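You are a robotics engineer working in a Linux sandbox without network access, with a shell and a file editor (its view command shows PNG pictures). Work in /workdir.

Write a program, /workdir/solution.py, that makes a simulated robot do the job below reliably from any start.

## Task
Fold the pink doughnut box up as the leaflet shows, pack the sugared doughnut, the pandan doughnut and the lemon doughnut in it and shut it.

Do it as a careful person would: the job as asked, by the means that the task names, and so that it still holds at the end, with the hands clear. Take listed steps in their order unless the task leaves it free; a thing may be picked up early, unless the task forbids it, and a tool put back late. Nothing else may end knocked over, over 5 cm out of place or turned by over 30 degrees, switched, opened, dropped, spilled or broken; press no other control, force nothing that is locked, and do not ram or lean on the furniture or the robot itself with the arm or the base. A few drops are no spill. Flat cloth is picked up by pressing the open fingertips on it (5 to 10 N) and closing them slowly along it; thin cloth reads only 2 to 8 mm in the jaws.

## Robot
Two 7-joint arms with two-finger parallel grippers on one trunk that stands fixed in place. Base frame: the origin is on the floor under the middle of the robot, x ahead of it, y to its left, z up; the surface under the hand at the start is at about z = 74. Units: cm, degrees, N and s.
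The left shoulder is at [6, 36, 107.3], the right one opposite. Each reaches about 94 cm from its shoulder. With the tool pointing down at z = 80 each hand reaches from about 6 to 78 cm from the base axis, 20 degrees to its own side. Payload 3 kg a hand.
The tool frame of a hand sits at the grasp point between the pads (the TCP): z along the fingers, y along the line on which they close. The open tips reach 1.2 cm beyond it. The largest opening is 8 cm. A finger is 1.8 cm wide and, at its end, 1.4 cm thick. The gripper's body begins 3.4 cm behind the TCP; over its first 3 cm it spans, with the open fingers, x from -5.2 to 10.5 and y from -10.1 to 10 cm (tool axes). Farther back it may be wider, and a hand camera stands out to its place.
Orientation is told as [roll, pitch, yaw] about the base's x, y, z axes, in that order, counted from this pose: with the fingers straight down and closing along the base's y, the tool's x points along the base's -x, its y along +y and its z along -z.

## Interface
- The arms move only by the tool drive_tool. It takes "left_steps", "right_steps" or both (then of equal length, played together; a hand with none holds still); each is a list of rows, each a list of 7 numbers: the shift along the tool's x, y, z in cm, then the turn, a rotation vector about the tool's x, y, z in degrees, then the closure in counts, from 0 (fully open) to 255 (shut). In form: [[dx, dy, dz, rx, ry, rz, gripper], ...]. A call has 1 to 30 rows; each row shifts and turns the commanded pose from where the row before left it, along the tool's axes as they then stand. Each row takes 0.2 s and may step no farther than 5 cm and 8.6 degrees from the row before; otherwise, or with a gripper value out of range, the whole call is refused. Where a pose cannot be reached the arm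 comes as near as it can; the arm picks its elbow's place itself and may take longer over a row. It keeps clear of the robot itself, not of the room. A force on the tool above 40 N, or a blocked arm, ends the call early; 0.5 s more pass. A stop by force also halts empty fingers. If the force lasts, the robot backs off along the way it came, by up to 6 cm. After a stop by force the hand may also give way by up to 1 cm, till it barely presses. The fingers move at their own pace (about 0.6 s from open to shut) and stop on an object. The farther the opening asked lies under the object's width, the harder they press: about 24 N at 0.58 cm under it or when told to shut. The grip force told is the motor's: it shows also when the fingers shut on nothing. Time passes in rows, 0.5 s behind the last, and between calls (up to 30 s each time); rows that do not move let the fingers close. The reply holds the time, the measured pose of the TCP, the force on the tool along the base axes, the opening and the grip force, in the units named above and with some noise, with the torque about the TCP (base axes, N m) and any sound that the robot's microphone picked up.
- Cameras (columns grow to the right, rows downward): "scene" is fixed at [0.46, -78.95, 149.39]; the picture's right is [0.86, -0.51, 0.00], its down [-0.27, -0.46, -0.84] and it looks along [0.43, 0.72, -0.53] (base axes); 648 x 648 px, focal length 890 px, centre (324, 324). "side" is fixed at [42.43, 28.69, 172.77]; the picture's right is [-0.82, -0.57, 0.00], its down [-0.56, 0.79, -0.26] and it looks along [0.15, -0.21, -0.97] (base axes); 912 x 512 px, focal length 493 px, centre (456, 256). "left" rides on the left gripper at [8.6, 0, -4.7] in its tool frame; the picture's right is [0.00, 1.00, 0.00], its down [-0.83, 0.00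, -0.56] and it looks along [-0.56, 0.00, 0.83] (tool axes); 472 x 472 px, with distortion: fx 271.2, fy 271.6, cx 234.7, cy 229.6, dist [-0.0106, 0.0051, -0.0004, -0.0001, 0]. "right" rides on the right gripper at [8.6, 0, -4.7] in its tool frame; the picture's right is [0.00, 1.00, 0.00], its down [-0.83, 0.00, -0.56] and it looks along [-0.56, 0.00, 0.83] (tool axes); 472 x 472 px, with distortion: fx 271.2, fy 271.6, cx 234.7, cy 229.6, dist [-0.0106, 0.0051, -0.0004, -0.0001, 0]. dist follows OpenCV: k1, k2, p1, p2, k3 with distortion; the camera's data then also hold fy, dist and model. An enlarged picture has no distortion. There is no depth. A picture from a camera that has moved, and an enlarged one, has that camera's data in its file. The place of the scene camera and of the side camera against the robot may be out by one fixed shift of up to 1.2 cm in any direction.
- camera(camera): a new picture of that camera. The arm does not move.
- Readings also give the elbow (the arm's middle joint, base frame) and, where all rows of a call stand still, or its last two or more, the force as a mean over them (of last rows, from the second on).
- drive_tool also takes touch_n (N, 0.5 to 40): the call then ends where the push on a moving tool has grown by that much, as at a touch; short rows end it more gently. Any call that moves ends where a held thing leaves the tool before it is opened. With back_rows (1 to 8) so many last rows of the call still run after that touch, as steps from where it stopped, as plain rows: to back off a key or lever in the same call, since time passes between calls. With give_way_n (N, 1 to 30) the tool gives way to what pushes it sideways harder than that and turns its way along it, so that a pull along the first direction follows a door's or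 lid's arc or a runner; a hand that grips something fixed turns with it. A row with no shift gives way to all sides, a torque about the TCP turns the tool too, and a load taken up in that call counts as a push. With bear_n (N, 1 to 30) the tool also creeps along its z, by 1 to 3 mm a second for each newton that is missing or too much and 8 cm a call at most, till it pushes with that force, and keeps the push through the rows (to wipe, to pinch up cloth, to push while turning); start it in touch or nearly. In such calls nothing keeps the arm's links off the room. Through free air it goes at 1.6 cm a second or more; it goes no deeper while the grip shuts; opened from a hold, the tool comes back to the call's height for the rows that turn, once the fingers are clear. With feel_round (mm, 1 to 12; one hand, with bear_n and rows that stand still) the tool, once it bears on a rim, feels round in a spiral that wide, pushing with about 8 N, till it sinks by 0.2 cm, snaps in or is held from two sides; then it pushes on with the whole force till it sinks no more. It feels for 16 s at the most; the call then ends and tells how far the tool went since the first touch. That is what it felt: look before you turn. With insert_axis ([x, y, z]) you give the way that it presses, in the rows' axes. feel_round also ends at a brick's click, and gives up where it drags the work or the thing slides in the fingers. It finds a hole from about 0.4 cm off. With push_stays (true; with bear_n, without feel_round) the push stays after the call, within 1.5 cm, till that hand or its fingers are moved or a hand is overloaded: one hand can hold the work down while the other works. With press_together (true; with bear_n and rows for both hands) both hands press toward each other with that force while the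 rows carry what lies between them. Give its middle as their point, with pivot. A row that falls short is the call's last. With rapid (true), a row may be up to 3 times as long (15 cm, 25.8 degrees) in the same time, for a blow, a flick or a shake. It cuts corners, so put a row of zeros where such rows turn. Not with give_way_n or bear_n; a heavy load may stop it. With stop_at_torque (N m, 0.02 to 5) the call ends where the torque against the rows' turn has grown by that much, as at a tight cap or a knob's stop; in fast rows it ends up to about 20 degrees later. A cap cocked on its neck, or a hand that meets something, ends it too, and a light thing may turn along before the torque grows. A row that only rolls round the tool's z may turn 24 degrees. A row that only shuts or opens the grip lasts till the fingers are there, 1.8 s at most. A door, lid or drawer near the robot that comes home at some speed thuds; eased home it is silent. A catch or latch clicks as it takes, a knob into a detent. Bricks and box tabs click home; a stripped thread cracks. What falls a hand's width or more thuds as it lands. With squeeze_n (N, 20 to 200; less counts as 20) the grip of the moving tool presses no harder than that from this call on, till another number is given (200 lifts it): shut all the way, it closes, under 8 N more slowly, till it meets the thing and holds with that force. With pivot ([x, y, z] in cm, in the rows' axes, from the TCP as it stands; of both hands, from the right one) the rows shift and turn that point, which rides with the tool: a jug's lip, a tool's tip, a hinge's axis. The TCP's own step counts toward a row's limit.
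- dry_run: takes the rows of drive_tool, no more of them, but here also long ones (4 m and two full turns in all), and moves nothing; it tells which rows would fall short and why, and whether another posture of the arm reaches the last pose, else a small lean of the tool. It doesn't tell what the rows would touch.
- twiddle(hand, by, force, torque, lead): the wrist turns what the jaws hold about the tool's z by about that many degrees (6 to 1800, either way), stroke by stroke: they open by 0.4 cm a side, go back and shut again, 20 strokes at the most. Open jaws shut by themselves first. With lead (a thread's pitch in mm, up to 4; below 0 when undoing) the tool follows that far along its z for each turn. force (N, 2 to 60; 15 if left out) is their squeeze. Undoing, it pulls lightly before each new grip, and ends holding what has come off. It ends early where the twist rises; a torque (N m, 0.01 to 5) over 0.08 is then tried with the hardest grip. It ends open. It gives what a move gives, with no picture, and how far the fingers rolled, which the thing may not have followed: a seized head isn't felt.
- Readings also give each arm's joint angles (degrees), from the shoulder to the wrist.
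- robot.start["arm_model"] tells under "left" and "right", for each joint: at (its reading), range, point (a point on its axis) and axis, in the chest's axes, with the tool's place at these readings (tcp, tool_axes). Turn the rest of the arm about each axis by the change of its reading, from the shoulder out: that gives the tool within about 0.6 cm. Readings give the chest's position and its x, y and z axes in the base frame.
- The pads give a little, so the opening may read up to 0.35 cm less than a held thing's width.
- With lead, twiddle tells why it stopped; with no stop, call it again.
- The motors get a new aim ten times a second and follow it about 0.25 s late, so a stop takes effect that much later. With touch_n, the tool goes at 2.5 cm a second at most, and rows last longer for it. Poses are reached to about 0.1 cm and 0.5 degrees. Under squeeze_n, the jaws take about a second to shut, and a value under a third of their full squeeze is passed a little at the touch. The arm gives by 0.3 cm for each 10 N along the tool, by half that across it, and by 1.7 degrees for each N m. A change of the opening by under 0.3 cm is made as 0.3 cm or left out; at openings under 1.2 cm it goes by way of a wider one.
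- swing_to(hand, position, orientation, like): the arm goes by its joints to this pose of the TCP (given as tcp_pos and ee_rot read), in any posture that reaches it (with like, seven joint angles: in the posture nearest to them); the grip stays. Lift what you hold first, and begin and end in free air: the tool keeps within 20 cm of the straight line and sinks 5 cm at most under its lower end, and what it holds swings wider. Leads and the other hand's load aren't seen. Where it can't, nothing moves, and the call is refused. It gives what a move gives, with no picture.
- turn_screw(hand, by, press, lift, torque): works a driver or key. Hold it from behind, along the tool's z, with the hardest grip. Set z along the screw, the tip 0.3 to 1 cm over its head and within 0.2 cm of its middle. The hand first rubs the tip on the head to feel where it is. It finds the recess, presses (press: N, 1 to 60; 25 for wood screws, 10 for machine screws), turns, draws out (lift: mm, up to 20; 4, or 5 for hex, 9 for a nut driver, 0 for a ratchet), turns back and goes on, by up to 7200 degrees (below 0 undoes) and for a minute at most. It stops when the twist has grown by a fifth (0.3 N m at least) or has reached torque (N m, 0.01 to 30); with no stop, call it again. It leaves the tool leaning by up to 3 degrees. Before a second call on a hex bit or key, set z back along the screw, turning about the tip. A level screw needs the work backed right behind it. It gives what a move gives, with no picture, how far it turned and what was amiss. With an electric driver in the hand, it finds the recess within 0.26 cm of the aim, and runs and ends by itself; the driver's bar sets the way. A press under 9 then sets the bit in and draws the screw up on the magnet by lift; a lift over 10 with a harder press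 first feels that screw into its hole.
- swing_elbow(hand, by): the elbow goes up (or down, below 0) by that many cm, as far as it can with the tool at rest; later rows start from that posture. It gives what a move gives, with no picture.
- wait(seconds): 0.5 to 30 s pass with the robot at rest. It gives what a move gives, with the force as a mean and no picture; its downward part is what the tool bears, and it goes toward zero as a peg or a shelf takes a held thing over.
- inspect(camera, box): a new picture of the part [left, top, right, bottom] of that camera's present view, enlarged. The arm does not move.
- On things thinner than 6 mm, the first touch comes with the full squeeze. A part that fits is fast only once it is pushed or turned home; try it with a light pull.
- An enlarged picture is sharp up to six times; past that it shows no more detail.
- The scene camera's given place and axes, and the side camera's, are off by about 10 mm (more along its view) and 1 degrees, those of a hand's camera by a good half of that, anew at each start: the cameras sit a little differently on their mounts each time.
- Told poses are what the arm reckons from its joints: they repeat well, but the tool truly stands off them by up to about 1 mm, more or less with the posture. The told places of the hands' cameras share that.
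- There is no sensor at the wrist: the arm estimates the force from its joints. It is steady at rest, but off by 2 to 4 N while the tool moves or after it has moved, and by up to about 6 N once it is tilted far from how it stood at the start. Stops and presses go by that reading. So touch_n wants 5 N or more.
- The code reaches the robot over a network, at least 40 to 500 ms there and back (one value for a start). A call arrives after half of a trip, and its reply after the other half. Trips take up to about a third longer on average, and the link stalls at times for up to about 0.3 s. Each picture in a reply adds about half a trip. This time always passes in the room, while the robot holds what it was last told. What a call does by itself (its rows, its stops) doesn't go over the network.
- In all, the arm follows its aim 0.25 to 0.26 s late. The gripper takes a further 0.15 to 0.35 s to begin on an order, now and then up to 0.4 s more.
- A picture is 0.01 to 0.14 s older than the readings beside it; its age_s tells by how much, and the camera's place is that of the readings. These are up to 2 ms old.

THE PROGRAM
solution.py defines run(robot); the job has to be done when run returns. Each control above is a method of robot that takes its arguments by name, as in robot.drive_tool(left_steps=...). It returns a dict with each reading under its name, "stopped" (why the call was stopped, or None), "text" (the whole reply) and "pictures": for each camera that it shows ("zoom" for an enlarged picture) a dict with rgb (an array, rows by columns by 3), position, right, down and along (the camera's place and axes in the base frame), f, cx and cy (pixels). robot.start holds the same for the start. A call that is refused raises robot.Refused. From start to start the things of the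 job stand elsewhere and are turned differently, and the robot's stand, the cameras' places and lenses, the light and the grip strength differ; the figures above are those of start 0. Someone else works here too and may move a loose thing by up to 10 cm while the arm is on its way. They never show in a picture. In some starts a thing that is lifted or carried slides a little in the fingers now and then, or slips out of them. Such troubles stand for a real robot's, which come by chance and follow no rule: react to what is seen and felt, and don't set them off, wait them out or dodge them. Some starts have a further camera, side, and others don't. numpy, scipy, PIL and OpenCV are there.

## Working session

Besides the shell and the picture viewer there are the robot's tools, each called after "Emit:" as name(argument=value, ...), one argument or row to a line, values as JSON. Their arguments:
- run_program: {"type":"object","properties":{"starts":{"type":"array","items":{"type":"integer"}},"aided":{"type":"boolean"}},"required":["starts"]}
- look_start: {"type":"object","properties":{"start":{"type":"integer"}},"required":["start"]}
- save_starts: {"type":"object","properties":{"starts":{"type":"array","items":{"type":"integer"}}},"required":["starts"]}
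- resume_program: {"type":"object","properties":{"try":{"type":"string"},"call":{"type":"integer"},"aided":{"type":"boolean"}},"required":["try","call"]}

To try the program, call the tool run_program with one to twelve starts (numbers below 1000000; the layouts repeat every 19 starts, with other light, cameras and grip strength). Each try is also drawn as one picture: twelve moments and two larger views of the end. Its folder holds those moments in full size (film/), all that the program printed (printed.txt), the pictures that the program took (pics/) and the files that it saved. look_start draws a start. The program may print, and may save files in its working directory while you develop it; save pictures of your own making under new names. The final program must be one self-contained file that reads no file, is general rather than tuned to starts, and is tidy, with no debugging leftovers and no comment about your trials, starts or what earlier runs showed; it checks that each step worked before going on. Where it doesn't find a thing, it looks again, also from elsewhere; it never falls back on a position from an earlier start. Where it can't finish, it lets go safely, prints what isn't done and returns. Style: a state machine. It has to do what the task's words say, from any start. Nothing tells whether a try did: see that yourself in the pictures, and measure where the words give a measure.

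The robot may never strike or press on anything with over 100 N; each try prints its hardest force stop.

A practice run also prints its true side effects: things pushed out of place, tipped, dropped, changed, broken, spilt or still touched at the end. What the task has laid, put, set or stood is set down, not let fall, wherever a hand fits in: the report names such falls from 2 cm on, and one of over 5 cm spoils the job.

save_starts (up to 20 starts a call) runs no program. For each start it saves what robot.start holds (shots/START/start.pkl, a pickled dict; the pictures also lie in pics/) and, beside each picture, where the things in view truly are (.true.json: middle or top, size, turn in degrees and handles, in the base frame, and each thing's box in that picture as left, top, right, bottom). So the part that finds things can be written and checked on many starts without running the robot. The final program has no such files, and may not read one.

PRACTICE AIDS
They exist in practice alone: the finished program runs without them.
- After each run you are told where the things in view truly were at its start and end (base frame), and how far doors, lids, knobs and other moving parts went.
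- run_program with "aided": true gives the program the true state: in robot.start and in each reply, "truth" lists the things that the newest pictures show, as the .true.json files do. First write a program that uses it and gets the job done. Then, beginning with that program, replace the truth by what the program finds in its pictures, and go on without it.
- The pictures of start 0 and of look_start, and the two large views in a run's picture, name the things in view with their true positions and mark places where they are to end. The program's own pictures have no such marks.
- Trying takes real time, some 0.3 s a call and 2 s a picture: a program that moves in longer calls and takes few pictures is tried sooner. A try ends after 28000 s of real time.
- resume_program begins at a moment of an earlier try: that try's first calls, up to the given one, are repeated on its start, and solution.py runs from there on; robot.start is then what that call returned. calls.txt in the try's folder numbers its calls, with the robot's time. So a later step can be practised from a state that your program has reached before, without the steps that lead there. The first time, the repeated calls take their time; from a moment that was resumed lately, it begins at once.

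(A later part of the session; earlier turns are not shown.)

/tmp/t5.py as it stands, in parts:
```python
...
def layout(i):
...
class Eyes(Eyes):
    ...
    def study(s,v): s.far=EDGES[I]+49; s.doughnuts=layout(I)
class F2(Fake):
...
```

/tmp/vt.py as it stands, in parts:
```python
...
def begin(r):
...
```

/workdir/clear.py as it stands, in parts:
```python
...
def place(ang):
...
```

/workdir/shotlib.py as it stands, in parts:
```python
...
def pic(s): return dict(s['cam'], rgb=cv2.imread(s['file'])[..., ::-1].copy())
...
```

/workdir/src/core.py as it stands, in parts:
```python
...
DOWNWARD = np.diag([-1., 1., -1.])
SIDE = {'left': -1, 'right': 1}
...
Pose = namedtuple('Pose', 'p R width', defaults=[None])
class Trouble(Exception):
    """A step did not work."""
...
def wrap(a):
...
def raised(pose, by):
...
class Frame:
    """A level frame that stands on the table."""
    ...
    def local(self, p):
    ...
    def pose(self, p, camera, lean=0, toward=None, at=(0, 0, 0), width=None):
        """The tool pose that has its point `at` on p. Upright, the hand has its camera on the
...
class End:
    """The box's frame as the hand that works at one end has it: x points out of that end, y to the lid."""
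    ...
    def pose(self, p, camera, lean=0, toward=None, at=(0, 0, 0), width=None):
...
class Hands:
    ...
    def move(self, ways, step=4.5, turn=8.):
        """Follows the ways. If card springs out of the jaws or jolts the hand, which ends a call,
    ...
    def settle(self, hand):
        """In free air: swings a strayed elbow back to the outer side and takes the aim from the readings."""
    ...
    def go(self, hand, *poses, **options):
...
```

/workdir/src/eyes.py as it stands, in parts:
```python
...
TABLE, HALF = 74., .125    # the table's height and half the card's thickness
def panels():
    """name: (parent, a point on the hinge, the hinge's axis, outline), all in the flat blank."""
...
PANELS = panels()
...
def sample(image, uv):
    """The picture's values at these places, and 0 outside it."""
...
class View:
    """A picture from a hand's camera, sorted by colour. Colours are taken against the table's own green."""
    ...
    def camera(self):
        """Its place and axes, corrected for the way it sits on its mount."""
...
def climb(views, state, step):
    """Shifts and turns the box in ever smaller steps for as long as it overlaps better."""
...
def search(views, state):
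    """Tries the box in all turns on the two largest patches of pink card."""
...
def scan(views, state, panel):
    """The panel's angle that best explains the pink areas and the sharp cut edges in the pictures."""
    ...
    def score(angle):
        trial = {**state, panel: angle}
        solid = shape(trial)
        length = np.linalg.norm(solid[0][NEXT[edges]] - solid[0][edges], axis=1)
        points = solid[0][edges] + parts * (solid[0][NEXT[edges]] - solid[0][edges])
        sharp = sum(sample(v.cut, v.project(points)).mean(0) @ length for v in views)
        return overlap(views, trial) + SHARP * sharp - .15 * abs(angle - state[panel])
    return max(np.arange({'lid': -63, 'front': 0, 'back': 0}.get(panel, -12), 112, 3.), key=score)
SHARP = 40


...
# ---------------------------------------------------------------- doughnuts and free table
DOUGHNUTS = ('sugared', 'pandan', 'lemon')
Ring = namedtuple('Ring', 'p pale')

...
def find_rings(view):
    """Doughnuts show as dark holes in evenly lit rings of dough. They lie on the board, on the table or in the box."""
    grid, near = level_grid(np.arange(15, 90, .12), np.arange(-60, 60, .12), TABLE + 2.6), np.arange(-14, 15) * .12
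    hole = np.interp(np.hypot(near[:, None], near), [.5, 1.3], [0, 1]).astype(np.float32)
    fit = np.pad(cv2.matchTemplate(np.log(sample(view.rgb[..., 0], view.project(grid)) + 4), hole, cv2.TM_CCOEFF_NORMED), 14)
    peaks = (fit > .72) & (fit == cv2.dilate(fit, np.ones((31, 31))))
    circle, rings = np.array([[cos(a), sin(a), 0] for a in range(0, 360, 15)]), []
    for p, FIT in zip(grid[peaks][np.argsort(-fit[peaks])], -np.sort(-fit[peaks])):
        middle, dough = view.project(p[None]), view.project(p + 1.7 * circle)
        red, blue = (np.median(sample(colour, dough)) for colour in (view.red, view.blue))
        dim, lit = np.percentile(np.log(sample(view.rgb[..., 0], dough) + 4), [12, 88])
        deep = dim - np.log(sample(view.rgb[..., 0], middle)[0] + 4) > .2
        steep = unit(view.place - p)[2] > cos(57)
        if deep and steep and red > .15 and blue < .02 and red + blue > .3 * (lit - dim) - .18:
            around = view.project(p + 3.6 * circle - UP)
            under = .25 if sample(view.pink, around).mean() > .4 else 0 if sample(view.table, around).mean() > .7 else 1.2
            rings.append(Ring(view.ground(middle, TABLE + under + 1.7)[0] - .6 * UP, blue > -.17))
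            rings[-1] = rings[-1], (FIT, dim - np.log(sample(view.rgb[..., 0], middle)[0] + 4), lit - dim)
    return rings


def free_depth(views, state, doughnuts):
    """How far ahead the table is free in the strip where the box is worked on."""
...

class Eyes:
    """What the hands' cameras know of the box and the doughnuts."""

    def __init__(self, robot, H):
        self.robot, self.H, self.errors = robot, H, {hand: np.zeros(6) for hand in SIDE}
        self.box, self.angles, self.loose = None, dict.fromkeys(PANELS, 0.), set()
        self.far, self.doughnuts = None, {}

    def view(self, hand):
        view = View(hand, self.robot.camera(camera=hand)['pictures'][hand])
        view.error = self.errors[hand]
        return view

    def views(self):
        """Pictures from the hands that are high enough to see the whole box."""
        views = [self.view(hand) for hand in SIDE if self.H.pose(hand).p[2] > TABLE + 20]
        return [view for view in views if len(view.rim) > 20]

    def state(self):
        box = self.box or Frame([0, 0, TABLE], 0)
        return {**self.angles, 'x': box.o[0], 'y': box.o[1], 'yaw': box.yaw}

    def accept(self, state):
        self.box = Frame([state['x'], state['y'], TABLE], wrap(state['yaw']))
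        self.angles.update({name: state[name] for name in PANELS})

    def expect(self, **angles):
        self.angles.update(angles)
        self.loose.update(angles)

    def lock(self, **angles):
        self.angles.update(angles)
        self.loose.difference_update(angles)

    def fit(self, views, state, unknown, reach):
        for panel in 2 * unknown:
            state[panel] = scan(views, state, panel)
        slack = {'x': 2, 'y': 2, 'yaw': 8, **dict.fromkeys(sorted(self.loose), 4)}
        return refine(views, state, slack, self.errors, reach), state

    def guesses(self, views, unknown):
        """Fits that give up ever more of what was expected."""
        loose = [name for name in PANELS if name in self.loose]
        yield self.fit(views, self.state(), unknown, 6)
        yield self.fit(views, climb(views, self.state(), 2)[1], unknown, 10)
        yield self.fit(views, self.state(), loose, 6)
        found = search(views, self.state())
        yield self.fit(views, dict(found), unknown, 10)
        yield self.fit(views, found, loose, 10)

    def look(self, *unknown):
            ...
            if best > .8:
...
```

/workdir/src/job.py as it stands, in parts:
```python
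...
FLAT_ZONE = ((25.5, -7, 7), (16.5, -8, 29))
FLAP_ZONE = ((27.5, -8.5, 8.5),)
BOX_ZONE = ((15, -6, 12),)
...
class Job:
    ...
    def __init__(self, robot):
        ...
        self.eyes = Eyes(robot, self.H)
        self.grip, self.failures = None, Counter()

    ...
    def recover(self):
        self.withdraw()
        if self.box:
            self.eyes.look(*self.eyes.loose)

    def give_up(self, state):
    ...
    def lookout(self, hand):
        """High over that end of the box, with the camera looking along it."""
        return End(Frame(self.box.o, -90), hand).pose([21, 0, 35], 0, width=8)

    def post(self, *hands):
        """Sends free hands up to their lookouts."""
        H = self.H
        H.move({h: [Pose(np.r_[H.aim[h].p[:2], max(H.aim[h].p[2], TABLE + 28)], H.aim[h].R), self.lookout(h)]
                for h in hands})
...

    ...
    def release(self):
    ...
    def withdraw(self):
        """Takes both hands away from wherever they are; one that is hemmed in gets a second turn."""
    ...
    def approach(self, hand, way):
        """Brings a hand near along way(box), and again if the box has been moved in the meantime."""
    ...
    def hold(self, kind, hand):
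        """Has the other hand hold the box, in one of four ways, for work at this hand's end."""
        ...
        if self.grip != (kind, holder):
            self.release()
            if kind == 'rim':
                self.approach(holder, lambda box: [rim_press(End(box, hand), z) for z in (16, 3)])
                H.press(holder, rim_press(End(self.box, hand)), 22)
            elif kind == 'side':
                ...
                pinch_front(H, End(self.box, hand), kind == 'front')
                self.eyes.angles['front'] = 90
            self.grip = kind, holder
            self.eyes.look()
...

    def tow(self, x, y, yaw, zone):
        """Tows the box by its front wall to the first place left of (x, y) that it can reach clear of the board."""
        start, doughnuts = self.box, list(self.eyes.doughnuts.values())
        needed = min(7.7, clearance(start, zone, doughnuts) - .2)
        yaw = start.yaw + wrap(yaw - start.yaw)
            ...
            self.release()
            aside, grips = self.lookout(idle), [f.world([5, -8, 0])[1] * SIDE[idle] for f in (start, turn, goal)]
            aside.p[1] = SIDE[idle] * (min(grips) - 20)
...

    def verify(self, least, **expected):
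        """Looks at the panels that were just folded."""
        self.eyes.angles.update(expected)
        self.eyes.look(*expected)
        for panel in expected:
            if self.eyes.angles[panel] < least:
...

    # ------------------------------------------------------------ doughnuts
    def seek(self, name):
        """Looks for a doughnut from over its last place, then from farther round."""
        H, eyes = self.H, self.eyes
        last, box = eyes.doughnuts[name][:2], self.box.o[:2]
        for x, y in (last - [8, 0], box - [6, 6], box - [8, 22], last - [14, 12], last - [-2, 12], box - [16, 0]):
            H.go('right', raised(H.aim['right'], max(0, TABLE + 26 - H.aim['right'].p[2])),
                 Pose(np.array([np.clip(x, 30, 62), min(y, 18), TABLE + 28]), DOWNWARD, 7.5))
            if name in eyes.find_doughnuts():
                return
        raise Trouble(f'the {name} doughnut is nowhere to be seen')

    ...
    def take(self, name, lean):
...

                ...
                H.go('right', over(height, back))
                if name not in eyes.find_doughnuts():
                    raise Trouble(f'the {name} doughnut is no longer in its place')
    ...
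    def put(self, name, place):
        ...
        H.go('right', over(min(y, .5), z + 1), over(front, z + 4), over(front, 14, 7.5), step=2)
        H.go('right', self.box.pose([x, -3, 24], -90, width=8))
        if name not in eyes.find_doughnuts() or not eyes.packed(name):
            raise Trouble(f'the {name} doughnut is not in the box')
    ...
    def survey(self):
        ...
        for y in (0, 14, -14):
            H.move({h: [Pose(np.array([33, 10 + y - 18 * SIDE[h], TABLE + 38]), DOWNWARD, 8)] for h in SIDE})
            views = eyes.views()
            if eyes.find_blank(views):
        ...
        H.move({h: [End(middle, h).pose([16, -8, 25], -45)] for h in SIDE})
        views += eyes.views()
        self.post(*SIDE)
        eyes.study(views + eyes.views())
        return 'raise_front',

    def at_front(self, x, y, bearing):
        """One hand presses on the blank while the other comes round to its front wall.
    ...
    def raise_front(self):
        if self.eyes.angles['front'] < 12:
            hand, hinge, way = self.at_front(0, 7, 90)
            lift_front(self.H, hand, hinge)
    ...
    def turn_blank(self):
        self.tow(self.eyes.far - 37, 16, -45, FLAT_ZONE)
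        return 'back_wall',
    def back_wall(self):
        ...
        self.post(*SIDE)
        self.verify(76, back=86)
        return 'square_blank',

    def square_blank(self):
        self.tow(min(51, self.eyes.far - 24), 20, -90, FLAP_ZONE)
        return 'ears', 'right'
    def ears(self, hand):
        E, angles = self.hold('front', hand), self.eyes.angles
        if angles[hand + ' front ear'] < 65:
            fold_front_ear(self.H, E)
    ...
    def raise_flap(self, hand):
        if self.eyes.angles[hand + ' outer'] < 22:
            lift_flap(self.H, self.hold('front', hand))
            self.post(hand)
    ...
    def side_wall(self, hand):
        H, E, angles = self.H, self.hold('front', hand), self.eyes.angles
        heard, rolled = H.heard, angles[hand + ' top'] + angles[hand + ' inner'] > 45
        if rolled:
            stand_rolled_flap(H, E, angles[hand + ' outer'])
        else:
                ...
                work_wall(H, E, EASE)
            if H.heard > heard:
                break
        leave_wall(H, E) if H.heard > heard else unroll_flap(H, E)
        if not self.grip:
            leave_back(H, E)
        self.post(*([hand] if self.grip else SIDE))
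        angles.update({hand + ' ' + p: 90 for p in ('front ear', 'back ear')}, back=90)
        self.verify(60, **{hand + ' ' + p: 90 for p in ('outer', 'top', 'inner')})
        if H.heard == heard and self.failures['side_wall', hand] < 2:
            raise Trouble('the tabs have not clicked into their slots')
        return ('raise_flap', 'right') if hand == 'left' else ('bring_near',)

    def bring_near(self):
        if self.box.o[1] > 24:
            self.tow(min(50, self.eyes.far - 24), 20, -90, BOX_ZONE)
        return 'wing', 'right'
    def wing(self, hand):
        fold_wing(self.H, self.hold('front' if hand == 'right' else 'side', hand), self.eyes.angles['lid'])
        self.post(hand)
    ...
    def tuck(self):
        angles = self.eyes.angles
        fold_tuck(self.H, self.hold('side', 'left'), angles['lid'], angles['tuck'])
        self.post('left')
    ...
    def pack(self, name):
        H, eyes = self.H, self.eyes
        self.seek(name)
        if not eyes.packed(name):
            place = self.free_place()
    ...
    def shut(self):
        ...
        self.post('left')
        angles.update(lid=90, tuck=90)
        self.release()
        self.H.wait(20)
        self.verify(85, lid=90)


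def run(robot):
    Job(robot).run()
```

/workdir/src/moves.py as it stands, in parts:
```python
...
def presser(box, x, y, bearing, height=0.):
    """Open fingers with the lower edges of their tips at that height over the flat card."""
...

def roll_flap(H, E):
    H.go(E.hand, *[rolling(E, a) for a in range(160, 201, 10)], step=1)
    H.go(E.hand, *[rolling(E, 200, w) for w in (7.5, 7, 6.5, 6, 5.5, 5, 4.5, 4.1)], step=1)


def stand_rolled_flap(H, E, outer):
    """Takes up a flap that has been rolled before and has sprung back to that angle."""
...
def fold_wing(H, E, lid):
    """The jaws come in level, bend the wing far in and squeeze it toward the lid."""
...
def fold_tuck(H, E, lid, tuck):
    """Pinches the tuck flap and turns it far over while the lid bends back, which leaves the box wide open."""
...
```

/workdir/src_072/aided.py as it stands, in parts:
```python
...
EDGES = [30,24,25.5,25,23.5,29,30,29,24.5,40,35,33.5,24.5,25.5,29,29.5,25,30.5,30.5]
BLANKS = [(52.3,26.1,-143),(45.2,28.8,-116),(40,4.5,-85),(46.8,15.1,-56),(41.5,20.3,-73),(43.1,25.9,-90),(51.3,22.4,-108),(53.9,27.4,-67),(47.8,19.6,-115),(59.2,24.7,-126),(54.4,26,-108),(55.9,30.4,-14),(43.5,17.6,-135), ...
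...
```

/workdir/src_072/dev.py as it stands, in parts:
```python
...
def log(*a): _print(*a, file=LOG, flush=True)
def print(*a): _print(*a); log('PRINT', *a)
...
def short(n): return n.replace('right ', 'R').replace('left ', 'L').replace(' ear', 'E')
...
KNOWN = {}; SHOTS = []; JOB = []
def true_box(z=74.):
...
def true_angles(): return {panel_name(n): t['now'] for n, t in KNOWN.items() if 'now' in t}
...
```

View /tmp/a.png

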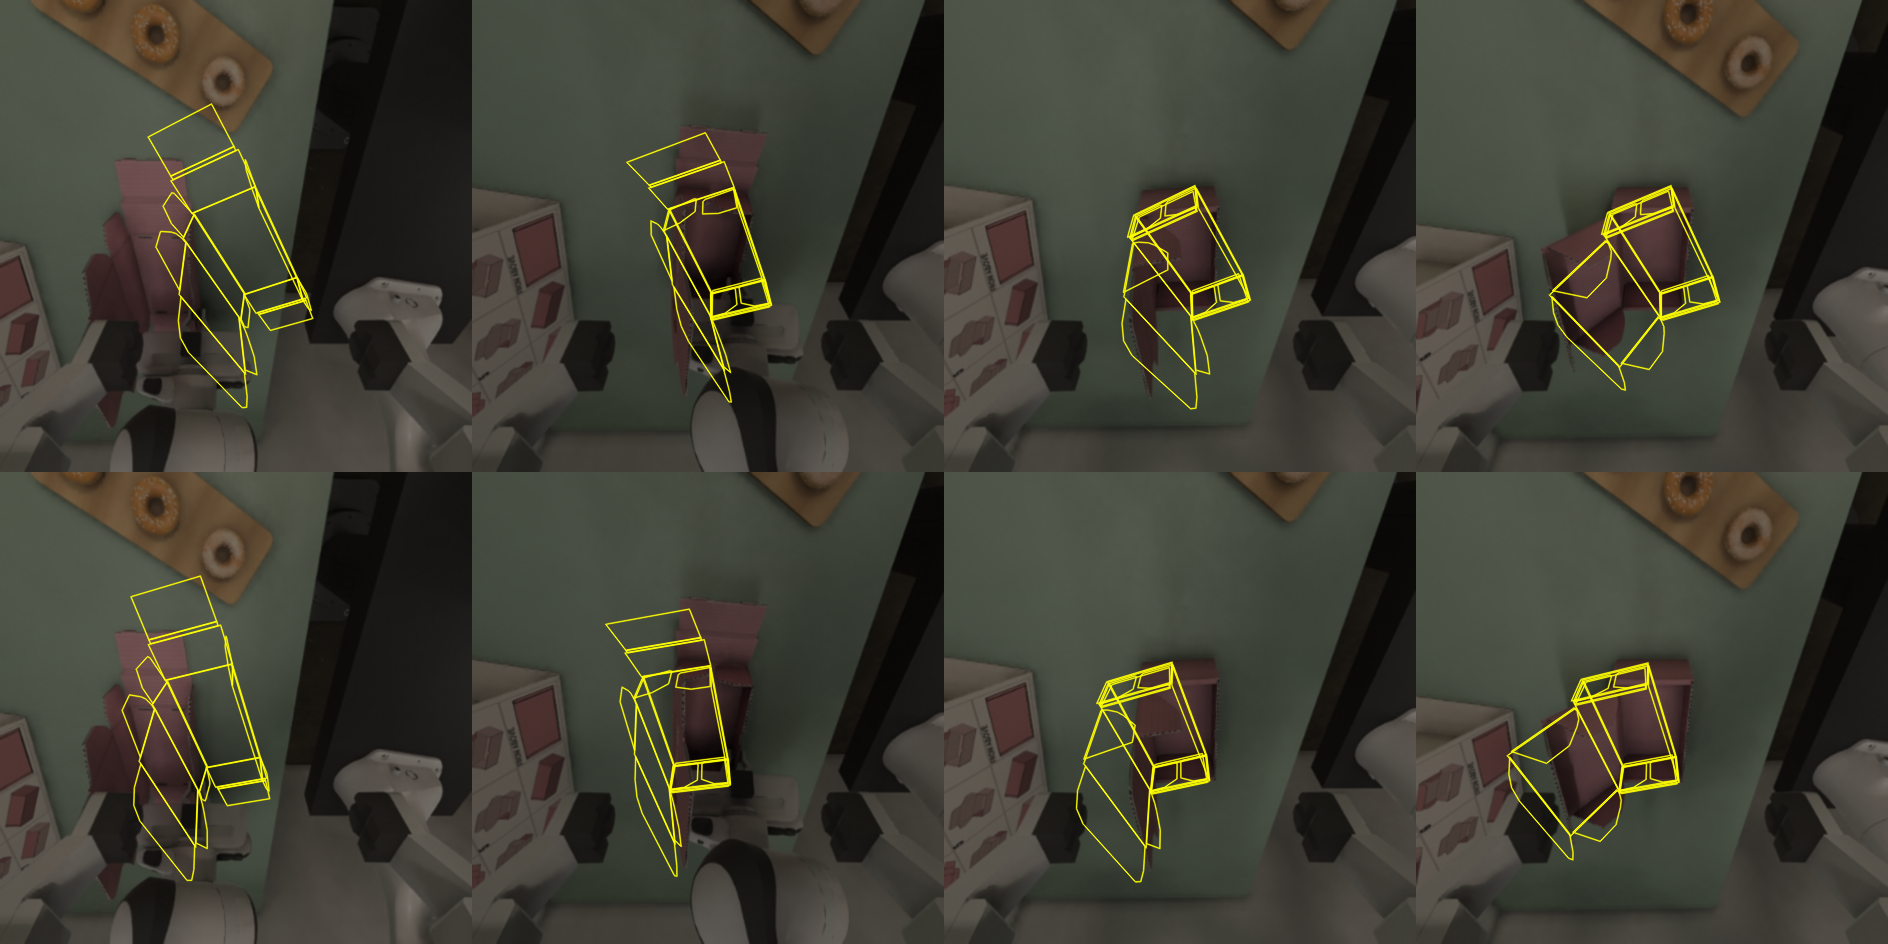

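```bash
cd /workdir; cp -r src src_072b; python3 - <<'E'
s=open('src/eyes.py').read()
s=s.replace("for p, FIT in zip(grid[peaks][np.argsort(-fit[peaks])], -np.sort(-fit[peaks])):","for p in grid[peaks][np.argsort(-fit[peaks])]:")
s=s.replace("            rings[-1] = rings[-1], (FIT, dim - np.log(sample(view.rgb[..., 0], middle)[0] + 4), lit - dim)\n","")
s=s.replace("fit > .72","fit > .77").replace("[0] + 4) > .2\n","[0] + 4) > .34\n")
s=s.replace("SHARP * sharp","40 * sharp").replace("SHARP = 40\n","")
i=s.index("class Eyes:")
s=s[:i]+'''class Eyes:
    """What the hands' cameras know of the box and the doughnuts."""

    def __init__(self, robot, H):
        self.robot, self.H, self.errors = robot, H, {hand: np.zeros(6) for hand in SIDE}
        self.box, self.angles, self.far, self.doughnuts = None, dict.fromkeys(PANELS, 0.), None, {}
        self.loose = set()    # the panels that neither lie on the table nor are held by others

    def view(self, hand):
        view = View(hand, self.robot.camera(camera=hand)['pictures'][hand])
        view.error = self.errors[hand]
        return view

    def views(self):
        """Pictures of the box from the hands that are high enough to see it whole."""
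        views = [self.view(hand) for hand in SIDE if self.H.pose(hand).p[2] > TABLE + 20]
        return [view for view in views if len(view.rim) > 20]

    def state(self):
        box = self.box or Frame([0, 0, TABLE], 0)
        return {**self.angles, 'x': box.o[0], 'y': box.o[1], 'yaw': box.yaw}

    def accept(self, state):
        self.box = Frame([state['x'], state['y'], TABLE], wrap(state['yaw']))
        self.angles.update({name: state[name] for name in PANELS})

    def expect(self, **angles):
        self.angles.update(angles)
        self.loose.update(angles)

    def lock(self, **angles):
        self.angles.update(angles)
        self.loose.difference_update(angles)

    def find_blank(self, views):
        """Finds the flat blank anywhere in these pictures and, by its known shape, how the cameras sit."""
        if not views:
            return False
        state = search(views, self.state())
        found = refine(views, state, {'x': 3, 'y': 3, 'yaw': 10, 'left': .6, 'right': .6}, self.errors) > .75
        if found:
            self.accept(state)
        return found

    def fit(self, views, state, unknown, reach):
        for panel in 2 * unknown:
            state[panel] = scan(views, state, panel)
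        slack = {'x': 2, 'y': 2, 'yaw': 8, **dict.fromkeys(sorted(self.loose), 4)}
        return refine(views, state, slack, self.errors, reach), state

    def guesses(self, views, unknown):
        """Fits that give up ever more of what was expected."""
        loose = [name for name in PANELS if name in self.loose]
        yield self.fit(views, self.state(), unknown, 6)
        yield self.fit(views, climb(views, self.state(), 2)[1], unknown, 10)
        yield self.fit(views, self.state(), loose, 6)
        found = search(views, self.state())
        yield self.fit(views, dict(found), unknown, 10)
        yield self.fit(views, found, loose, 10)

    def look(self, *unknown):
        """Finds the box again, and the angles of these panels."""
        self.loose.update(unknown)
        views, best, found = self.views(), .5, None
        for quality, state in self.guesses(views, unknown) if views else ():
            if quality > best + .03:
                best, found = quality, state
            if best > .8:
                break
        if not found:
            raise Trouble('the box is not to be seen as it should be')
        self.accept(found)

    def find_doughnuts(self):
        """Finds all three in one picture: the sugared one is pale, the glazed ones follow it along the board."""
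        rings = find_rings(self.view('right'))
        pale, glazed = [r.p for r in rings if r.pale][:1], [r.p for r in rings if not r.pale][:2]
        if len(pale + glazed) < 3:
            return False
        self.doughnuts = dict(zip(DOUGHNUTS, pale + sorted(glazed, key=lambda p: np.linalg.norm(p - pale[0]))))
        return True

    def find_doughnut(self, name):
        """Finds it again: it is the nearest one of its kind that is not in another one's place."""
        others = [p for other, p in self.doughnuts.items() if other != name]
        places = [ring.p for ring in find_rings(self.view('right')) if ring.pale == (name == DOUGHNUTS[0])
                  and min(np.linalg.norm(ring.p - p) for p in others) > 2.5]
        if places:
            self.doughnuts[name] = min(places, key=lambda p: np.linalg.norm(p - self.doughnuts[name]))
        return bool(places)

    def packed(self, name):
        return all(abs(self.box.local(self.doughnuts[name])) < [9, 4.5, 3])
'''
open('src/eyes.py','w').write(s)

s=open('src/job.py').read()
def rep(a,b):
    global s
    assert s.count(a)==1,(s.count(a),a); s=s.replace(a,b)
rep("DOUGHNUTS = ('sugared', 'pandan', 'lemon')\n","")
rep("self.grip, self.failures = None, Counter()","self.grip, self.moving, self.failures = None, (), Counter()")
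rep('''        self.withdraw()
        if self.box:
            self.eyes.look(*self.eyes.loose)
''','''        """Clears the hands away and sees how things stand, if need be from elsewhere."""
        self.withdraw()
        if self.box:
            try:
                self.eyes.look(*self.moving)
            except Trouble:
                self.overview(0)
                self.eyes.look(*self.moving)
                self.post(*SIDE)
''')
rep('''        """High over that end of the box, with the camera looking along it."""
        return End(Frame(self.box.o, -90), hand).pose([21, 0, 35], 0, width=8)
''','''        """High over that end of the box and a little in front of it, with the camera looking along it."""
        return End(Frame(self.box.o, -90), hand).pose([21, -np.clip(self.box.o[0] - 37, 0, 6), 35], -25, width=8)

    def overview(self, y):
        self.H.move({h: [Pose(np.array([33, 10 + y - 18 * SIDE[h], TABLE + 38]), DOWNWARD, 8)] for h in SIDE})
''')
rep("                self.eyes.angles['front'] = 90\n","                self.eyes.angles['front'] = 90\n")
rep('''        start, doughnuts = self.box, list(self.eyes.doughnuts.values())
''','''        self.release()
        self.find_doughnuts()
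        start, doughnuts = self.box, list(self.eyes.doughnuts.values())
''')
rep('''            self.release()
            aside, grips''','''            aside, grips''')
rep('''        self.eyes.angles.update(expected)
        self.eyes.look(*expected)
''','''        self.eyes.expect(**expected)
        self.eyes.look(*expected)
''')
rep('''    def seek(self, name):
        """Looks for a doughnut from over its last place, then from farther round."""
        H, eyes = self.H, self.eyes
        last, box = eyes.doughnuts[name][:2], self.box.o[:2]
        for x, y in (last - [8, 0], box - [6, 6], box - [8, 22], last - [14, 12], last - [-2, 12], box - [16, 0]):
            H.go('right', raised(H.aim['right'], max(0, TABLE + 26 - H.aim['right'].p[2])),
                 Pose(np.array([np.clip(x, 30, 62), min(y, 18), TABLE + 28]), DOWNWARD, 7.5))
            if name in eyes.find_doughnuts():
                return
''','''    def hover(self, x, y, height):
        H = self.H
        H.go('right', raised(H.aim['right'], max(0, TABLE + 26 - H.aim['right'].p[2])),
             Pose(np.array([np.clip(x, 30, 62), min(y, 18), TABLE + height]), DOWNWARD, 7.5))

    def find_doughnuts(self):
        """Looks over the table on the right till all three doughnuts are in one picture."""
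        first = np.mean(list(self.eyes.doughnuts.values()) or [[50, -12, 0]], axis=0)[:2] - [10, 0]
        for x, y in (first, (33, -8), (46, -20), (46, 0), (33, -26), (56, -12)):
            self.hover(x, min(y, self.H.aim['left'].p[1] - 32), 36)
            if self.eyes.find_doughnuts():
                return self.post('right')
        raise Trouble('the three doughnuts are not to be seen')

    def seek(self, name):
        """Looks for a doughnut from over its last place, then from farther round."""
        last, box = self.eyes.doughnuts[name][:2], self.box.o[:2]
        for x, y in (last - [8, 0], box - [2, 6], box - [8, 22], last - [14, 12], last - [-2, 12], box - [16, 0]):
            self.hover(x, y, 28)
            if self.eyes.find_doughnut(name):
                return
''')
rep("if name not in eyes.find_doughnuts():","if not eyes.find_doughnut(name):")
rep('''        H.go('right', self.box.pose([x, -3, 24], -90, width=8))
        if name not in eyes.find_doughnuts() or not eyes.packed(name):''','''        H.go('right', self.box.pose([x, -2, 25], -90), self.box.pose([x, 1, 27], -90, width=8))
        if not eyes.find_doughnut(name) or not eyes.packed(name):''')
rep('''            H.move({h: [Pose(np.array([33, 10 + y - 18 * SIDE[h], TABLE + 38]), DOWNWARD, 8)] for h in SIDE})
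            views''','''            self.overview(y)
            views''')
rep('''        eyes.study(views + eyes.views())
''','''        views += eyes.views()
        if len(views) < 5 or not eyes.find_blank(views):
            raise Trouble('the pictures of the flat box do not agree')
        self.find_doughnuts()
        eyes.far = free_depth(views, eyes.state(), eyes.doughnuts.values())
''')
rep('''        if self.eyes.angles['front'] < 12:
''','''        self.moving = 'front',
        if self.eyes.angles['front'] < 12:
''')
rep("self.tow(self.eyes.far - 37, 16, -45, FLAT_ZONE)","self.tow(np.clip(self.eyes.far - 39, 36, 50), 16, -45, FLAT_ZONE)")
rep('''        H = self.H
        self.approach('right', lambda box: [presser(box, 20''','''        H, self.moving = self.H, ('back', 'lid')
        self.approach('right', lambda box: [presser(box, 20''')
rep('''        self.verify(76, back=86)
''','''        self.eyes.expect(lid=4, tuck=0, **{f'{hand} {panel}': angle for hand in SIDE
                                           for panel, angle in (('front ear', -3), ('back ear', -10), ('wing', 0))})
        self.verify(76, back=86)
''')
rep("self.tow(min(51, self.eyes.far - 24), 20, -90, FLAP_ZONE)","self.tow(np.clip(self.eyes.far - 26, 46, 51), 20, -90, FLAP_ZONE)")
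rep("self.tow(min(50, self.eyes.far - 24), 20, -90, BOX_ZONE)","self.tow(np.clip(self.eyes.far - 26, 46, 50), 20, -90, BOX_ZONE)")
rep('''        E, angles = self.hold('front', hand), self.eyes.angles
        if angles[hand + ' front ear']''','''        self.moving = hand + ' front ear', hand + ' back ear'
        E, angles = self.hold('front', hand), self.eyes.angles
        if angles[hand + ' front ear']''')
rep('''        if self.eyes.angles[hand + ' outer'] < 22:
''','''        self.moving = hand + ' outer',
        if self.eyes.angles[hand + ' outer'] < 22:
''')
rep('''        heard, rolled = H.heard, angles[hand + ' top'] + angles[hand + ' inner'] > 45
''','''        outer, top, inner = (f'{hand} {panel}' for panel in ('outer', 'top', 'inner'))
        heard, rolled = H.heard, angles[top] + angles[inner] > 45
        self.moving = (outer,) if rolled else (outer, top, inner)
''')
rep("stand_rolled_flap(H, E, angles[hand + ' outer'])","stand_rolled_flap(H, E, angles[outer])")
rep('''            roll_flap(H, E)
        for _''','''            roll_flap(H, E)
        self.eyes.lock(**{top: 90, inner: 90})
        self.moving = outer,
        for _''')
rep('''        angles.update({hand + ' ' + p: 90 for p in ('front ear', 'back ear')}, back=90)
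        self.verify(60, **{hand + ' ' + p: 90 for p in ('outer', 'top', 'inner')})
        if H.heard == heard and self.failures['side_wall', hand] < 2:
            raise Trouble('the tabs have not clicked into their slots')
''','''        if H.heard > heard:
            angles.update(front=90, back=90)
        self.verify(78, **{outer: 90})
        if H.heard == heard and self.failures['side_wall', hand] < 2:
            raise Trouble('the tabs have not clicked into their slots')
        self.eyes.lock(front=90, back=90, **{outer: 90, hand + ' front ear': 90, hand + ' back ear': 90})
''')
rep('''        fold_wing(self.H, self.hold(''','''        self.moving = hand + ' wing',
        fold_wing(self.H, self.hold(''')
rep('''        angles = self.eyes.angles
        fold_tuck(''','''        angles, self.moving = self.eyes.angles, ('lid', 'tuck')
        fold_tuck(''')
rep('''        angles.update(lid=90, tuck=90)
''','''        self.eyes.expect(lid=90, tuck=90)
''')
rep("self.verify(85, lid=90)","self.verify(80, lid=90)")
rep("        H, eyes = self.H, self.eyes\n        self.seek(name)\n        if not eyes.packed(name):","        self.seek(name)\n        if not self.eyes.packed(name):")
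open('src/job.py','w').write(s)

s=open('src/dev.py').read()
s=s.replace("def run(robot):\n",'''NET = True
_look, _refine, _find = Eyes.look, refine, Eyes.find_doughnut
QS = []
def refine(*a):
    q = _refine(*a); QS.append(round(q, 2)); return q
def look(s, *unknown):
    QS.clear(); before = s.state(), set(s.loose), dict(s.errors); failed = None
    try: _look(s, *unknown)
    except Trouble as t: failed = t
    SHOTS[-1].update(before=before, unknown=unknown); pickle.dump(SHOTS, open('shots.pkl', 'wb'))
    if not KNOWN:
        log('   look', s.box.o[:2], round(s.box.yaw, 1), QS, {short(n): round(s.angles[n]) for n in unknown})
    else:
        T, A = true_box(), true_angles(); d = T.local(s.box.o)[:2]; dy = wrap(s.box.yaw - T.yaw)
        off = {n: a for n, a in A.items() if abs(a - s.angles[n]) > 9 and n in s.loose}
        net = NET and (failed or abs(d).max() > .8 or abs(dy) > 3 or any(abs(A.get(n, 0) - s.angles[n]) > 12 for n in unknown))
        log('   look', d, round(dy, 1), QS, *[f'{short(n)}={s.angles[n]:.0f}/{A.get(n, 0):.0f}' for n in {*unknown, *off}], 'NET' if net else '')
        if net: s.box = T; s.angles.update({n: a for n, a in A.items() if n in s.loose}); failed = None
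    if failed: raise failed
def find_doughnut(s, name):
    seen = _find(s, name)
    log('   doughnut', name, seen, s.box.local(s.doughnuts[name]), s.doughnuts[name] - KNOWN[name + ' doughnut']['centre'] if KNOWN else ''); return seen
Eyes.look, Eyes.find_doughnut = look, find_doughnut
def run(robot):
''')
open('src/dev.py','w').write(s)
E
./build.sh core.py eyes.py moves.py job.py dev.py; cat fake.py | head -70; cat /tmp/t5.py
```

```text
"""Kinematics-only stand-in for the robot: follows rows by differential IK and notes where it falls short."""
import pickle, numpy as np
from scipy.spatial.transform import Rotation as Rot
S0 = pickle.load(open('/workdir/shots/5/start.pkl', 'rb'))
def rodr(k, a):
    K = np.array([[0, -k[2], k[1]], [k[2], 0, -k[0]], [-k[1], k[0], 0]])
    return np.eye(3) + np.sin(a) * K + (1 - np.cos(a)) * K @ K
def logR(R):
    v = np.array([R[2, 1] - R[1, 2], R[0, 2] - R[2, 0], R[1, 0] - R[0, 1]]) / 2
    s = np.linalg.norm(v); a = np.arctan2(s, (np.trace(R) - 1) / 2)
    return v if s < 1e-9 else v * a / s
class Arm:
    def __init__(s, hand):
        m = S0['arm_model'][hand]; s.at = np.radians(m['at']); s.ax = np.array(m['axis']); s.ax /= np.linalg.norm(s.ax, axis=1)[:, None]
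        s.pt = np.array(m['point']) + [0, 0, 107.29]; s.rng = np.radians(m['range']); s.tcp = np.array(S0[hand + '_tcp_pos'])
        s.R0 = Rot.from_matrix(np.array(m['tool_axes']).T).as_matrix(); s.q = s.at.copy(); s.p, s.R = s.fk(s.q)[:2]
    def fk(s, q):
        R, t, A, P = np.eye(3), np.zeros(3), [], []
        for i in range(7):
            A.append(R @ s.ax[i]); P.append(R @ s.pt[i] + t)
            Q = rodr(s.ax[i], q[i] - s.at[i]); t = R @ (s.pt[i] - Q @ s.pt[i]) + t; R = R @ Q
        p = R @ s.tcp + t; A, P = np.array(A), np.array(P)
        return p, R @ s.R0, np.vstack([np.cross(A, p - P).T / 30, A.T]), P
    def solve(s, p, R):
        q = s.q.copy(); lo, hi = s.rng.T.copy(); lo[3] = np.radians(27); mid, half = (lo + hi) / 2, (hi - lo) / 2
        for it in range(25):
            pp, RR, J, P = s.fk(q); e = np.r_[(p - pp) / 30, logR(R @ RR.T)]
            if it > 1 and np.abs(e).max() < 1e-3: break
            free = np.ones(7)
            for _ in range(2):
                Jf = J * free; G = Jf.T @ np.linalg.inv(Jf @ Jf.T + 1e-3 * np.eye(6))
                u = (q - mid) / half; pull = -.1 * u ** 7 * (it < 2); pull[2] -= .01 * q[2] * (it < 2)
                dq = G @ e + (np.eye(7) - G @ Jf) @ (pull * free)
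                hit = ((q + dq < lo) | (q + dq > hi)) & ((q <= lo + 1e-6) | (q >= hi - 1e-6))
                if not hit.any(): break
                free[hit] = 0
            q = np.clip(q + dq * min(1, .3 / max(1e-9, np.abs(dq).max())), lo, hi)
        s.jump = np.degrees(np.abs(q - s.q).max()); s.q = q; s.P = P
        return np.linalg.norm(e[:3]) * 30, np.degrees(np.linalg.norm(e[3:]))
class Fake:
    Refused = RuntimeError
    def __init__(s):
        s.arms = {h: Arm(h) for h in ('left', 'right')}; s.w = {'left': 8, 'right': 8}; s.n = 0; s.clock = 0; s.reset(); s.start = s.reply(); s.trace = []
    def reset(s): s.worst = {h: dict(short=0, reach=0, jump=0, margin=999, joint=0) for h in s.arms}
    def reply(s):
        r = dict(stopped=None, text='', clock=s.clock)
        for h, a in s.arms.items():
            r.update({h + '_tcp_pos': a.p, h + '_ee_rot': Rot.from_matrix(a.R @ np.diag([-1., 1, -1])).as_euler('xyz', degrees=True), h + '_wrist_force': np.zeros(3),
                      h + '_grip_width': s.w[h], h + '_grip_force': 2., h + '_joint angles': np.degrees(a.q)})
        return r
    def wait(s, seconds): s.clock += seconds; return s.reply()
    def swing_to(s, hand, position, orientation, like):
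        s.swings = getattr(s, "swings", 0) + 1
        a = s.arms[hand]; a.q = np.radians(like)
        for _ in range(4): a.solve(a.p, a.R)
        return s.reply()
    def drive_tool(s, **kw):
        for h, a in s.arms.items():
            for row in kw.get(h + '_steps', []):
                a.p = a.p + a.R @ row[:3]; a.R = a.R @ Rot.from_rotvec(row[3:6], degrees=True).as_matrix(); s.w[h] = 8 * (1 - row[6] / 255)
                d, t = a.solve(a.p, a.R); W = s.worst[h]
                m = np.degrees(np.minimum(a.q - a.rng[:, 0], a.rng[:, 1] - a.q))
                if m.min() < W['margin']: W['margin'], W['joint'] = m.min(), m.argmin() + 1
                W['short'] = max(W['short'], d, t / 3); W['reach'] = max(W['reach'], np.linalg.norm(a.P[4] - a.P[0])); W['jump'] = max(W['jump'], a.jump)
                s.trace.append((h, a.p, a.R, s.w[h]))
        return s.reply()
    def brief(s):
        out = ' '.join(f"{h[0].upper()}:r{W['reach']:.0f}" + (f" SHORT{W['short']:.1f}" if W['short'] > .15 else '') + (f" j{W['joint']}m{W['margin']:.0f}" if W['margin'] < 8 else '') + (f" jump{W['jump']:.0f}" if W['jump'] > 30 else '') for h, W in s.worst.items() if W['reach'])
        s.reset(); return out
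import sys,time,re,json,glob; sys.path.insert(0,'/workdir')
from fake import *
for f in ('core','aided','moves','job'): exec(open(f'/workdir/src/{f}.py').read())
import fake
def layout(i):
    T={}
    for f in glob.glob(f'/workdir/shots/{i}/pics/*.true.json'):
        for t in json.load(open(f))['things']: T[t['name']]=t
    return {n: np.array(T[n+' doughnut']['centre']) for n in ('sugared','pandan','lemon')}
class Eyes(Eyes):
    def views(s): return []
    def find_doughnuts(s): return DOUGHNUTS
    def look(s,*f): pass
    def find_blank(s,v): b=BLANKS[I]; s.box=Frame([b[0],b[1],74],b[2]); return True
    def study(s,v): s.far=EDGES[I]+49; s.doughnuts=layout(I)
class F2(Fake):
    def reply(s):
        r=super().reply()
        for h in SIDE:
            if s.w[h]==0: r[h+"_grip_width"]=.6
        r['text']='click' if s.n % 50 > 46 else ''; s.n += 1; return r
    def drive_tool(s,**kw):
        r=super().drive_tool(**kw); b=s.brief()
        names,fr=[],sys._getframe(1)
        while fr.f_code.co_name!='run':
            if fr.f_code.co_name not in ('go','move'): names.append(fr.f_code.co_name)
            fr=fr.f_back
        b=' '.join(x for x in re.split(' (?=[LR]:)',b) if re.search('SHORT|r7[12]',x))
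        if b: OUT.append(('/'.join(names[::-1]),b))
        if names[0]=='tow': OUT.append(('to',str(np.round(s.arms['left'].p[:2]))))
        return r
for I in eval(sys.argv[1]):
    OUT=[]; j=Job(F2()); print=lambda *a:OUT.append(('P',a[0])) if 'shut.' not in a[0] else 0; j.run(); del print
    seen={}
    for n,b in OUT: seen.setdefault(n,[]).append(b)
    print(I,j.box.o[:2],' | '.join(f'{n} {b[0] if n!="to" else b[1::2] if 0 else sorted(set(b))}' for n,b in seen.items()))
```

```bash
cd /workdir; sed -i 's/np.clip(self.eyes.far - 39, 36, 50)/np.clip(self.eyes.far - 38, 36, 52)/; s/np.clip(self.eyes.far - 26, 46, 51)/np.clip(self.eyes.far - 25, 47, 51)/; s/np.clip(self.eyes.far - 26, 46, 50)/np.clip(self.eyes.far - 25, 47, 50)/' src/job.py
python3 - <<'E'
s=open('/tmp/t5.py').read()
s=s.replace("('core','aided','moves','job')","('core','aided','eyes','moves','job')")
i,j=s.index("class Eyes(Eyes):"),s.index("class F2")
s=s[:i]+'''FAR=[50,54.5,51,54,51,53,54,54.5,58,53,49.5,53.5,52,52.5,53,53,56.5,53,54]
def free_depth(*a): return EDGES[I]+FAR[I]
class Eyes(Eyes):
    def views(s): return [0,0]
    def find_doughnut(s,n): return True
    def find_doughnuts(s): s.doughnuts=layout(I); return True
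    def look(s,*f): pass
    def find_blank(s,v): b=BLANKS[I]; s.box=Frame([b[0],b[1],74],b[2]); return True
'''+s[j:]
open('/tmp/t5.py','w').write(s)
E
cp /tmp/t5.py /tmp/vt.py /tmp/c4.py /workdir/; time python3 /tmp/t5.py "range(19)" | cut -c1-330
```

```text
0 [51. 20.] to ['[37. 38.]', '[38. 13.]', '[45. 20.]', '[46. 47.]'] | tuck/fold_tuck L:r50 SHORT2.5 j6m0 jump42
1 [51. 23.] to ['[36. 17.]', '[37. 42.]', '[39. 50.]', '[45. 23.]'] | tuck/fold_tuck L:r49 SHORT2.5 j6m0 jump34 | pack/put R:r71 | pack/seek/hover R:r71 j4m7
2 [51. 20.] to ['[34. 12.]', '[37. 26.]', '[37. 37.]', '[45. 20.]'] | tuck/fold_tuck L:r50 SHORT2.5 j6m0 jump42
3 [51. 20.] to ['[37. 12.]', '[37. 37.]', '[41. 36.]', '[45. 20.]'] | tuck/fold_tuck L:r50 SHORT2.5 j6m0 jump42
4 [49.5 20. ] to ['[32. 23.]', '[36. 48.]', '[37. 41.]', '[43. 47.]', '[44. 20.]', '[44. 26.]'] | tuck/fold_tuck L:r48 SHORT2.2 j6m0 jump36
5 [50. 20.] to ['[37. 47.]', '[38. 44.]', '[40. 19.]', '[44. 20.]', '[45. 26.]', '[45. 47.]'] | tuck/fold_tuck L:r49 SHORT2.0 j6m0 jump38
6 [50. 20.] to ['[40. 44.]', '[42. 19.]', '[44. 20.]', '[45. 28.]', '[45. 43.]', '[45. 49.]'] | tuck/fold_tuck L:r49 SHORT2.0 j6m0 jump38
7 [50. 22.] to ['[39. 49.]', '[41. 24.]', '[44. 22.]', '[45. 34.]', '[45. 55.]', '[48. 48.]'] | tuck/fold_tuck L:r48 SHORT2.8 j6m0 jump31
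8 [51. 20.] to ['[39. 39.]', '[40. 14.]', '[42. 41.]', '[45. 20.]'] | tuck/fold_tuck L:r50 SHORT2.5 j6m0 jump42
9 [50. 20.] to ['[44. 20.]', '[45. 25.]', '[45. 46.]', '[46. 44.]', '[48. 19.]', '[53. 46.]'] | tuck/fold_tuck L:r49 SHORT2.0 j6m0 jump38
10 [50. 20.] to ['[41. 43.]', '[42. 18.]', '[44. 20.]', '[45. 25.]', '[45. 46.]', '[48. 47.]'] | tuck/fold_tuck L:r49 SHORT2.0 j6m0 jump38
11 [50. 26.] to ['[43. 55.]', '[44. 26.]', '[45. 30.]', '[45. 37.]', '[45. 58.]', '[50. 51.]'] | back_wall/approach R:r72 SHORT0.2 | back_wall/press R:r72 SHORT0.4 | back_wall/post R:r72 SHORT0.7 | tuck/fold_tuck L:r48 SHORT3.0 j6m0 | pack/put R:r72 SHORT0.5 | pack/seek/hover R:r72 SHORT0.5 jump32
12 [51. 23.] to ['[34. 18.]', '[37. 39.]', '[37. 44.]', '[45. 23.]'] | tuck/fold_tuck L:r49 SHORT2.5 j6m0 jump34 | pack/put R:r71 | pack/seek/hover R:r71
13 [51. 20.] to ['[36. 12.]', '[37. 37.]', '[37. 44.]', '[45. 20.]'] | tuck/fold_tuck L:r50 SHORT2.5 j6m0 jump42 | pack/put/carry R:r58 SHORT14.5 j1m0 | pack/put R:r60 SHORT15.8 j1m0 | pack/seek/hover R:r62 SHORT14.6 j1m0 | shut/post R:r62 SHORT10.6 j1m0
14 [51. 24.] to ['[38. 37.]', '[40. 12.]', '[42. 35.]', '[45. 24.]'] | tuck/fold_tuck L:r49 SHORT2.7 j6m0 jump32 | pack/put R:r72 | pack/seek/hover R:r72
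15 [51. 20.] to ['[39. 37.]', '[40. 12.]', '[42. 34.]', '[45. 20.]'] | tuck/fold_tuck L:r50 SHORT2.5 j6m0 jump42
16 [50. 20.] to ['[37. 48.]', '[39. 23.]', '[39. 48.]', '[44. 20.]', '[45. 26.]', '[45. 47.]'] | tuck/fold_tuck L:r49 SHORT2.0 j6m0 jump38
17 [51. 20.] to ['[39. 40.]', '[40. 40.]', '[41. 15.]', '[45. 20.]'] | tuck/fold_tuck L:r50 SHORT2.5 j6m0 jump42
18 [50. 20.] to ['[40. 47.]', '[42. 22.]', '[44. 20.]', '[45. 31.]', '[45. 45.]', '[45. 52.]'] | tuck/fold_tuck L:r49 SHORT2.0 j6m0 jump38
real	0m46.855s
user	0m46.814s
sys	0m0.073s
```

```bash
cd /workdir; python3 - <<'E'
s=open('src/job.py').read()
def rep(a,b):
    global s
    assert s.count(a)==1,(s.count(a),a); s=s.replace(a,b)
rep("self.eyes.far - 38, 36, 52","self.eyes.far - 41, 37, 52")
rep("box - [2, 6]","box - [6, 8]")
rep('''        H.go('right', self.box.pose([x, -2, 25], -90), self.box.pose([x, 1, 27], -90, width=8))
        if not eyes.find_doughnut(name) or''','''        H.go('right', self.box.pose([x + 6, -4, 26], -90, width=8))
        if not eyes.find_doughnut(name, 'left') or''')
rep('''TABLE + height]), DOWNWARD, 7.5))
''','''TABLE + height]), DOWNWARD, 7.5))
        H.settle('right')
''')
rep("if self.eyes.find_doughnut(name):\n                return\n","if any(self.eyes.find_doughnut(name, hand) for hand in ('right', 'left')):\n                return\n")
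rep("if not eyes.find_doughnut(name):","if not eyes.find_doughnut(name, 'right'):")
open('src/job.py','w').write(s)
s=open('src/eyes.py').read()
rep("def find_doughnut(self, name):","def find_doughnut(self, name, hand):")
rep("for ring in find_rings(self.view('right')) if","for ring in find_rings(self.view(hand)) if")
open('src/eyes.py','w').write(s)
s=open('src/dev.py').read()
rep("def find_doughnut(s, name):\n    seen = _find(s, name)","def find_doughnut(s, name, hand):\n    seen = _find(s, name, hand)")
open('src/dev.py','w').write(s)
E
sed -i 's/def find_doughnut(s,n)/def find_doughnut(s,n,h)/' /tmp/t5.py; python3 /tmp/t5.py "(1,9,11,13,14,7,18)" | cut -c1-330 | sed 's/tuck.fold_tuck[^|]*//'
cat > /tmp/c11.py <<'E'
exec(open('/tmp/vt.py').read())
for r in ['072_start23','072_start26','072_start46','072_start35','072_start3','072_start18','071_start2']:
    S,R,E,V=begin(r); s=[s for s in S if s['tag'].startswith('shut/look') and s['hand']=='left'][0]
    v=View('left',L.pic(s)); v.error=E.errors['left']; D={n:np.array(s['known'][n+' doughnut']['centre']) for n in DOUGHNUTS}
    print(r,[(o.pale,round(min(np.linalg.norm(o.p-p) for p in D.values()),2)) for o in find_rings(v)])
E
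python3 /tmp/c11.py | sed 's/np.float64//g; s/np.//g'
```

```text
1 [51. 23.] to ['[33. 16.]', '[37. 41.]', '[39. 50.]', '[45. 23.]'] | 
9 [50. 20.] to ['[44. 20.]', '[45. 25.]', '[45. 46.]', '[46. 44.]', '[48. 19.]', '[53. 46.]'] | 
11 [50. 26.] to ['[40. 53.]', '[42. 28.]', '[44. 26.]', '[45. 37.]', '[45. 58.]', '[50. 51.]'] | 
13 [51. 20.] to ['[33. 12.]', '[37. 37.]', '[37. 44.]', '[45. 20.]'] | | pack/put/carry R:r58 SHORT14.5 j1m0 | pack/put R:r60 SHORT15.8 j1m0 | pack/seek/hover R:r57 SHORT5.1 j1m0
14 [51. 23.] to ['[37. 12.]', '[37. 37.]', '[42. 35.]', '[45. 23.]'] | 
7 [50. 22.] to ['[37. 50.]', '[38. 25.]', '[44. 22.]', '[45. 34.]', '[45. 55.]', '[48. 48.]'] | 
18 [50. 20.] to ['[37. 47.]', '[39. 22.]', '[44. 20.]', '[45. 31.]', '[45. 45.]', '[45. 52.]'] | 
072_start23 [(True_, (0.06)), (False_, (0.11)), (False_, (0.17))]
072_start26 [(True_, (0.34)), (False_, (0.39)), (False_, (0.33))]
072_start46 [(True_, (0.06)), (False_, (0.05)), (False_, (0.05))]
072_start35 [(True_, (0.15)), (False_, (0.17)), (False_, (0.22))]
072_start3 [(True_, (0.09)), (False_, (0.07)), (False_, (0.31))]
072_start18 [(True_, (0.29)), (False_, (0.13)), (False_, (0.2))]
071_start2 [(True_, (0.37)), (False_, (0.24)), (False_, (0.47))]
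```

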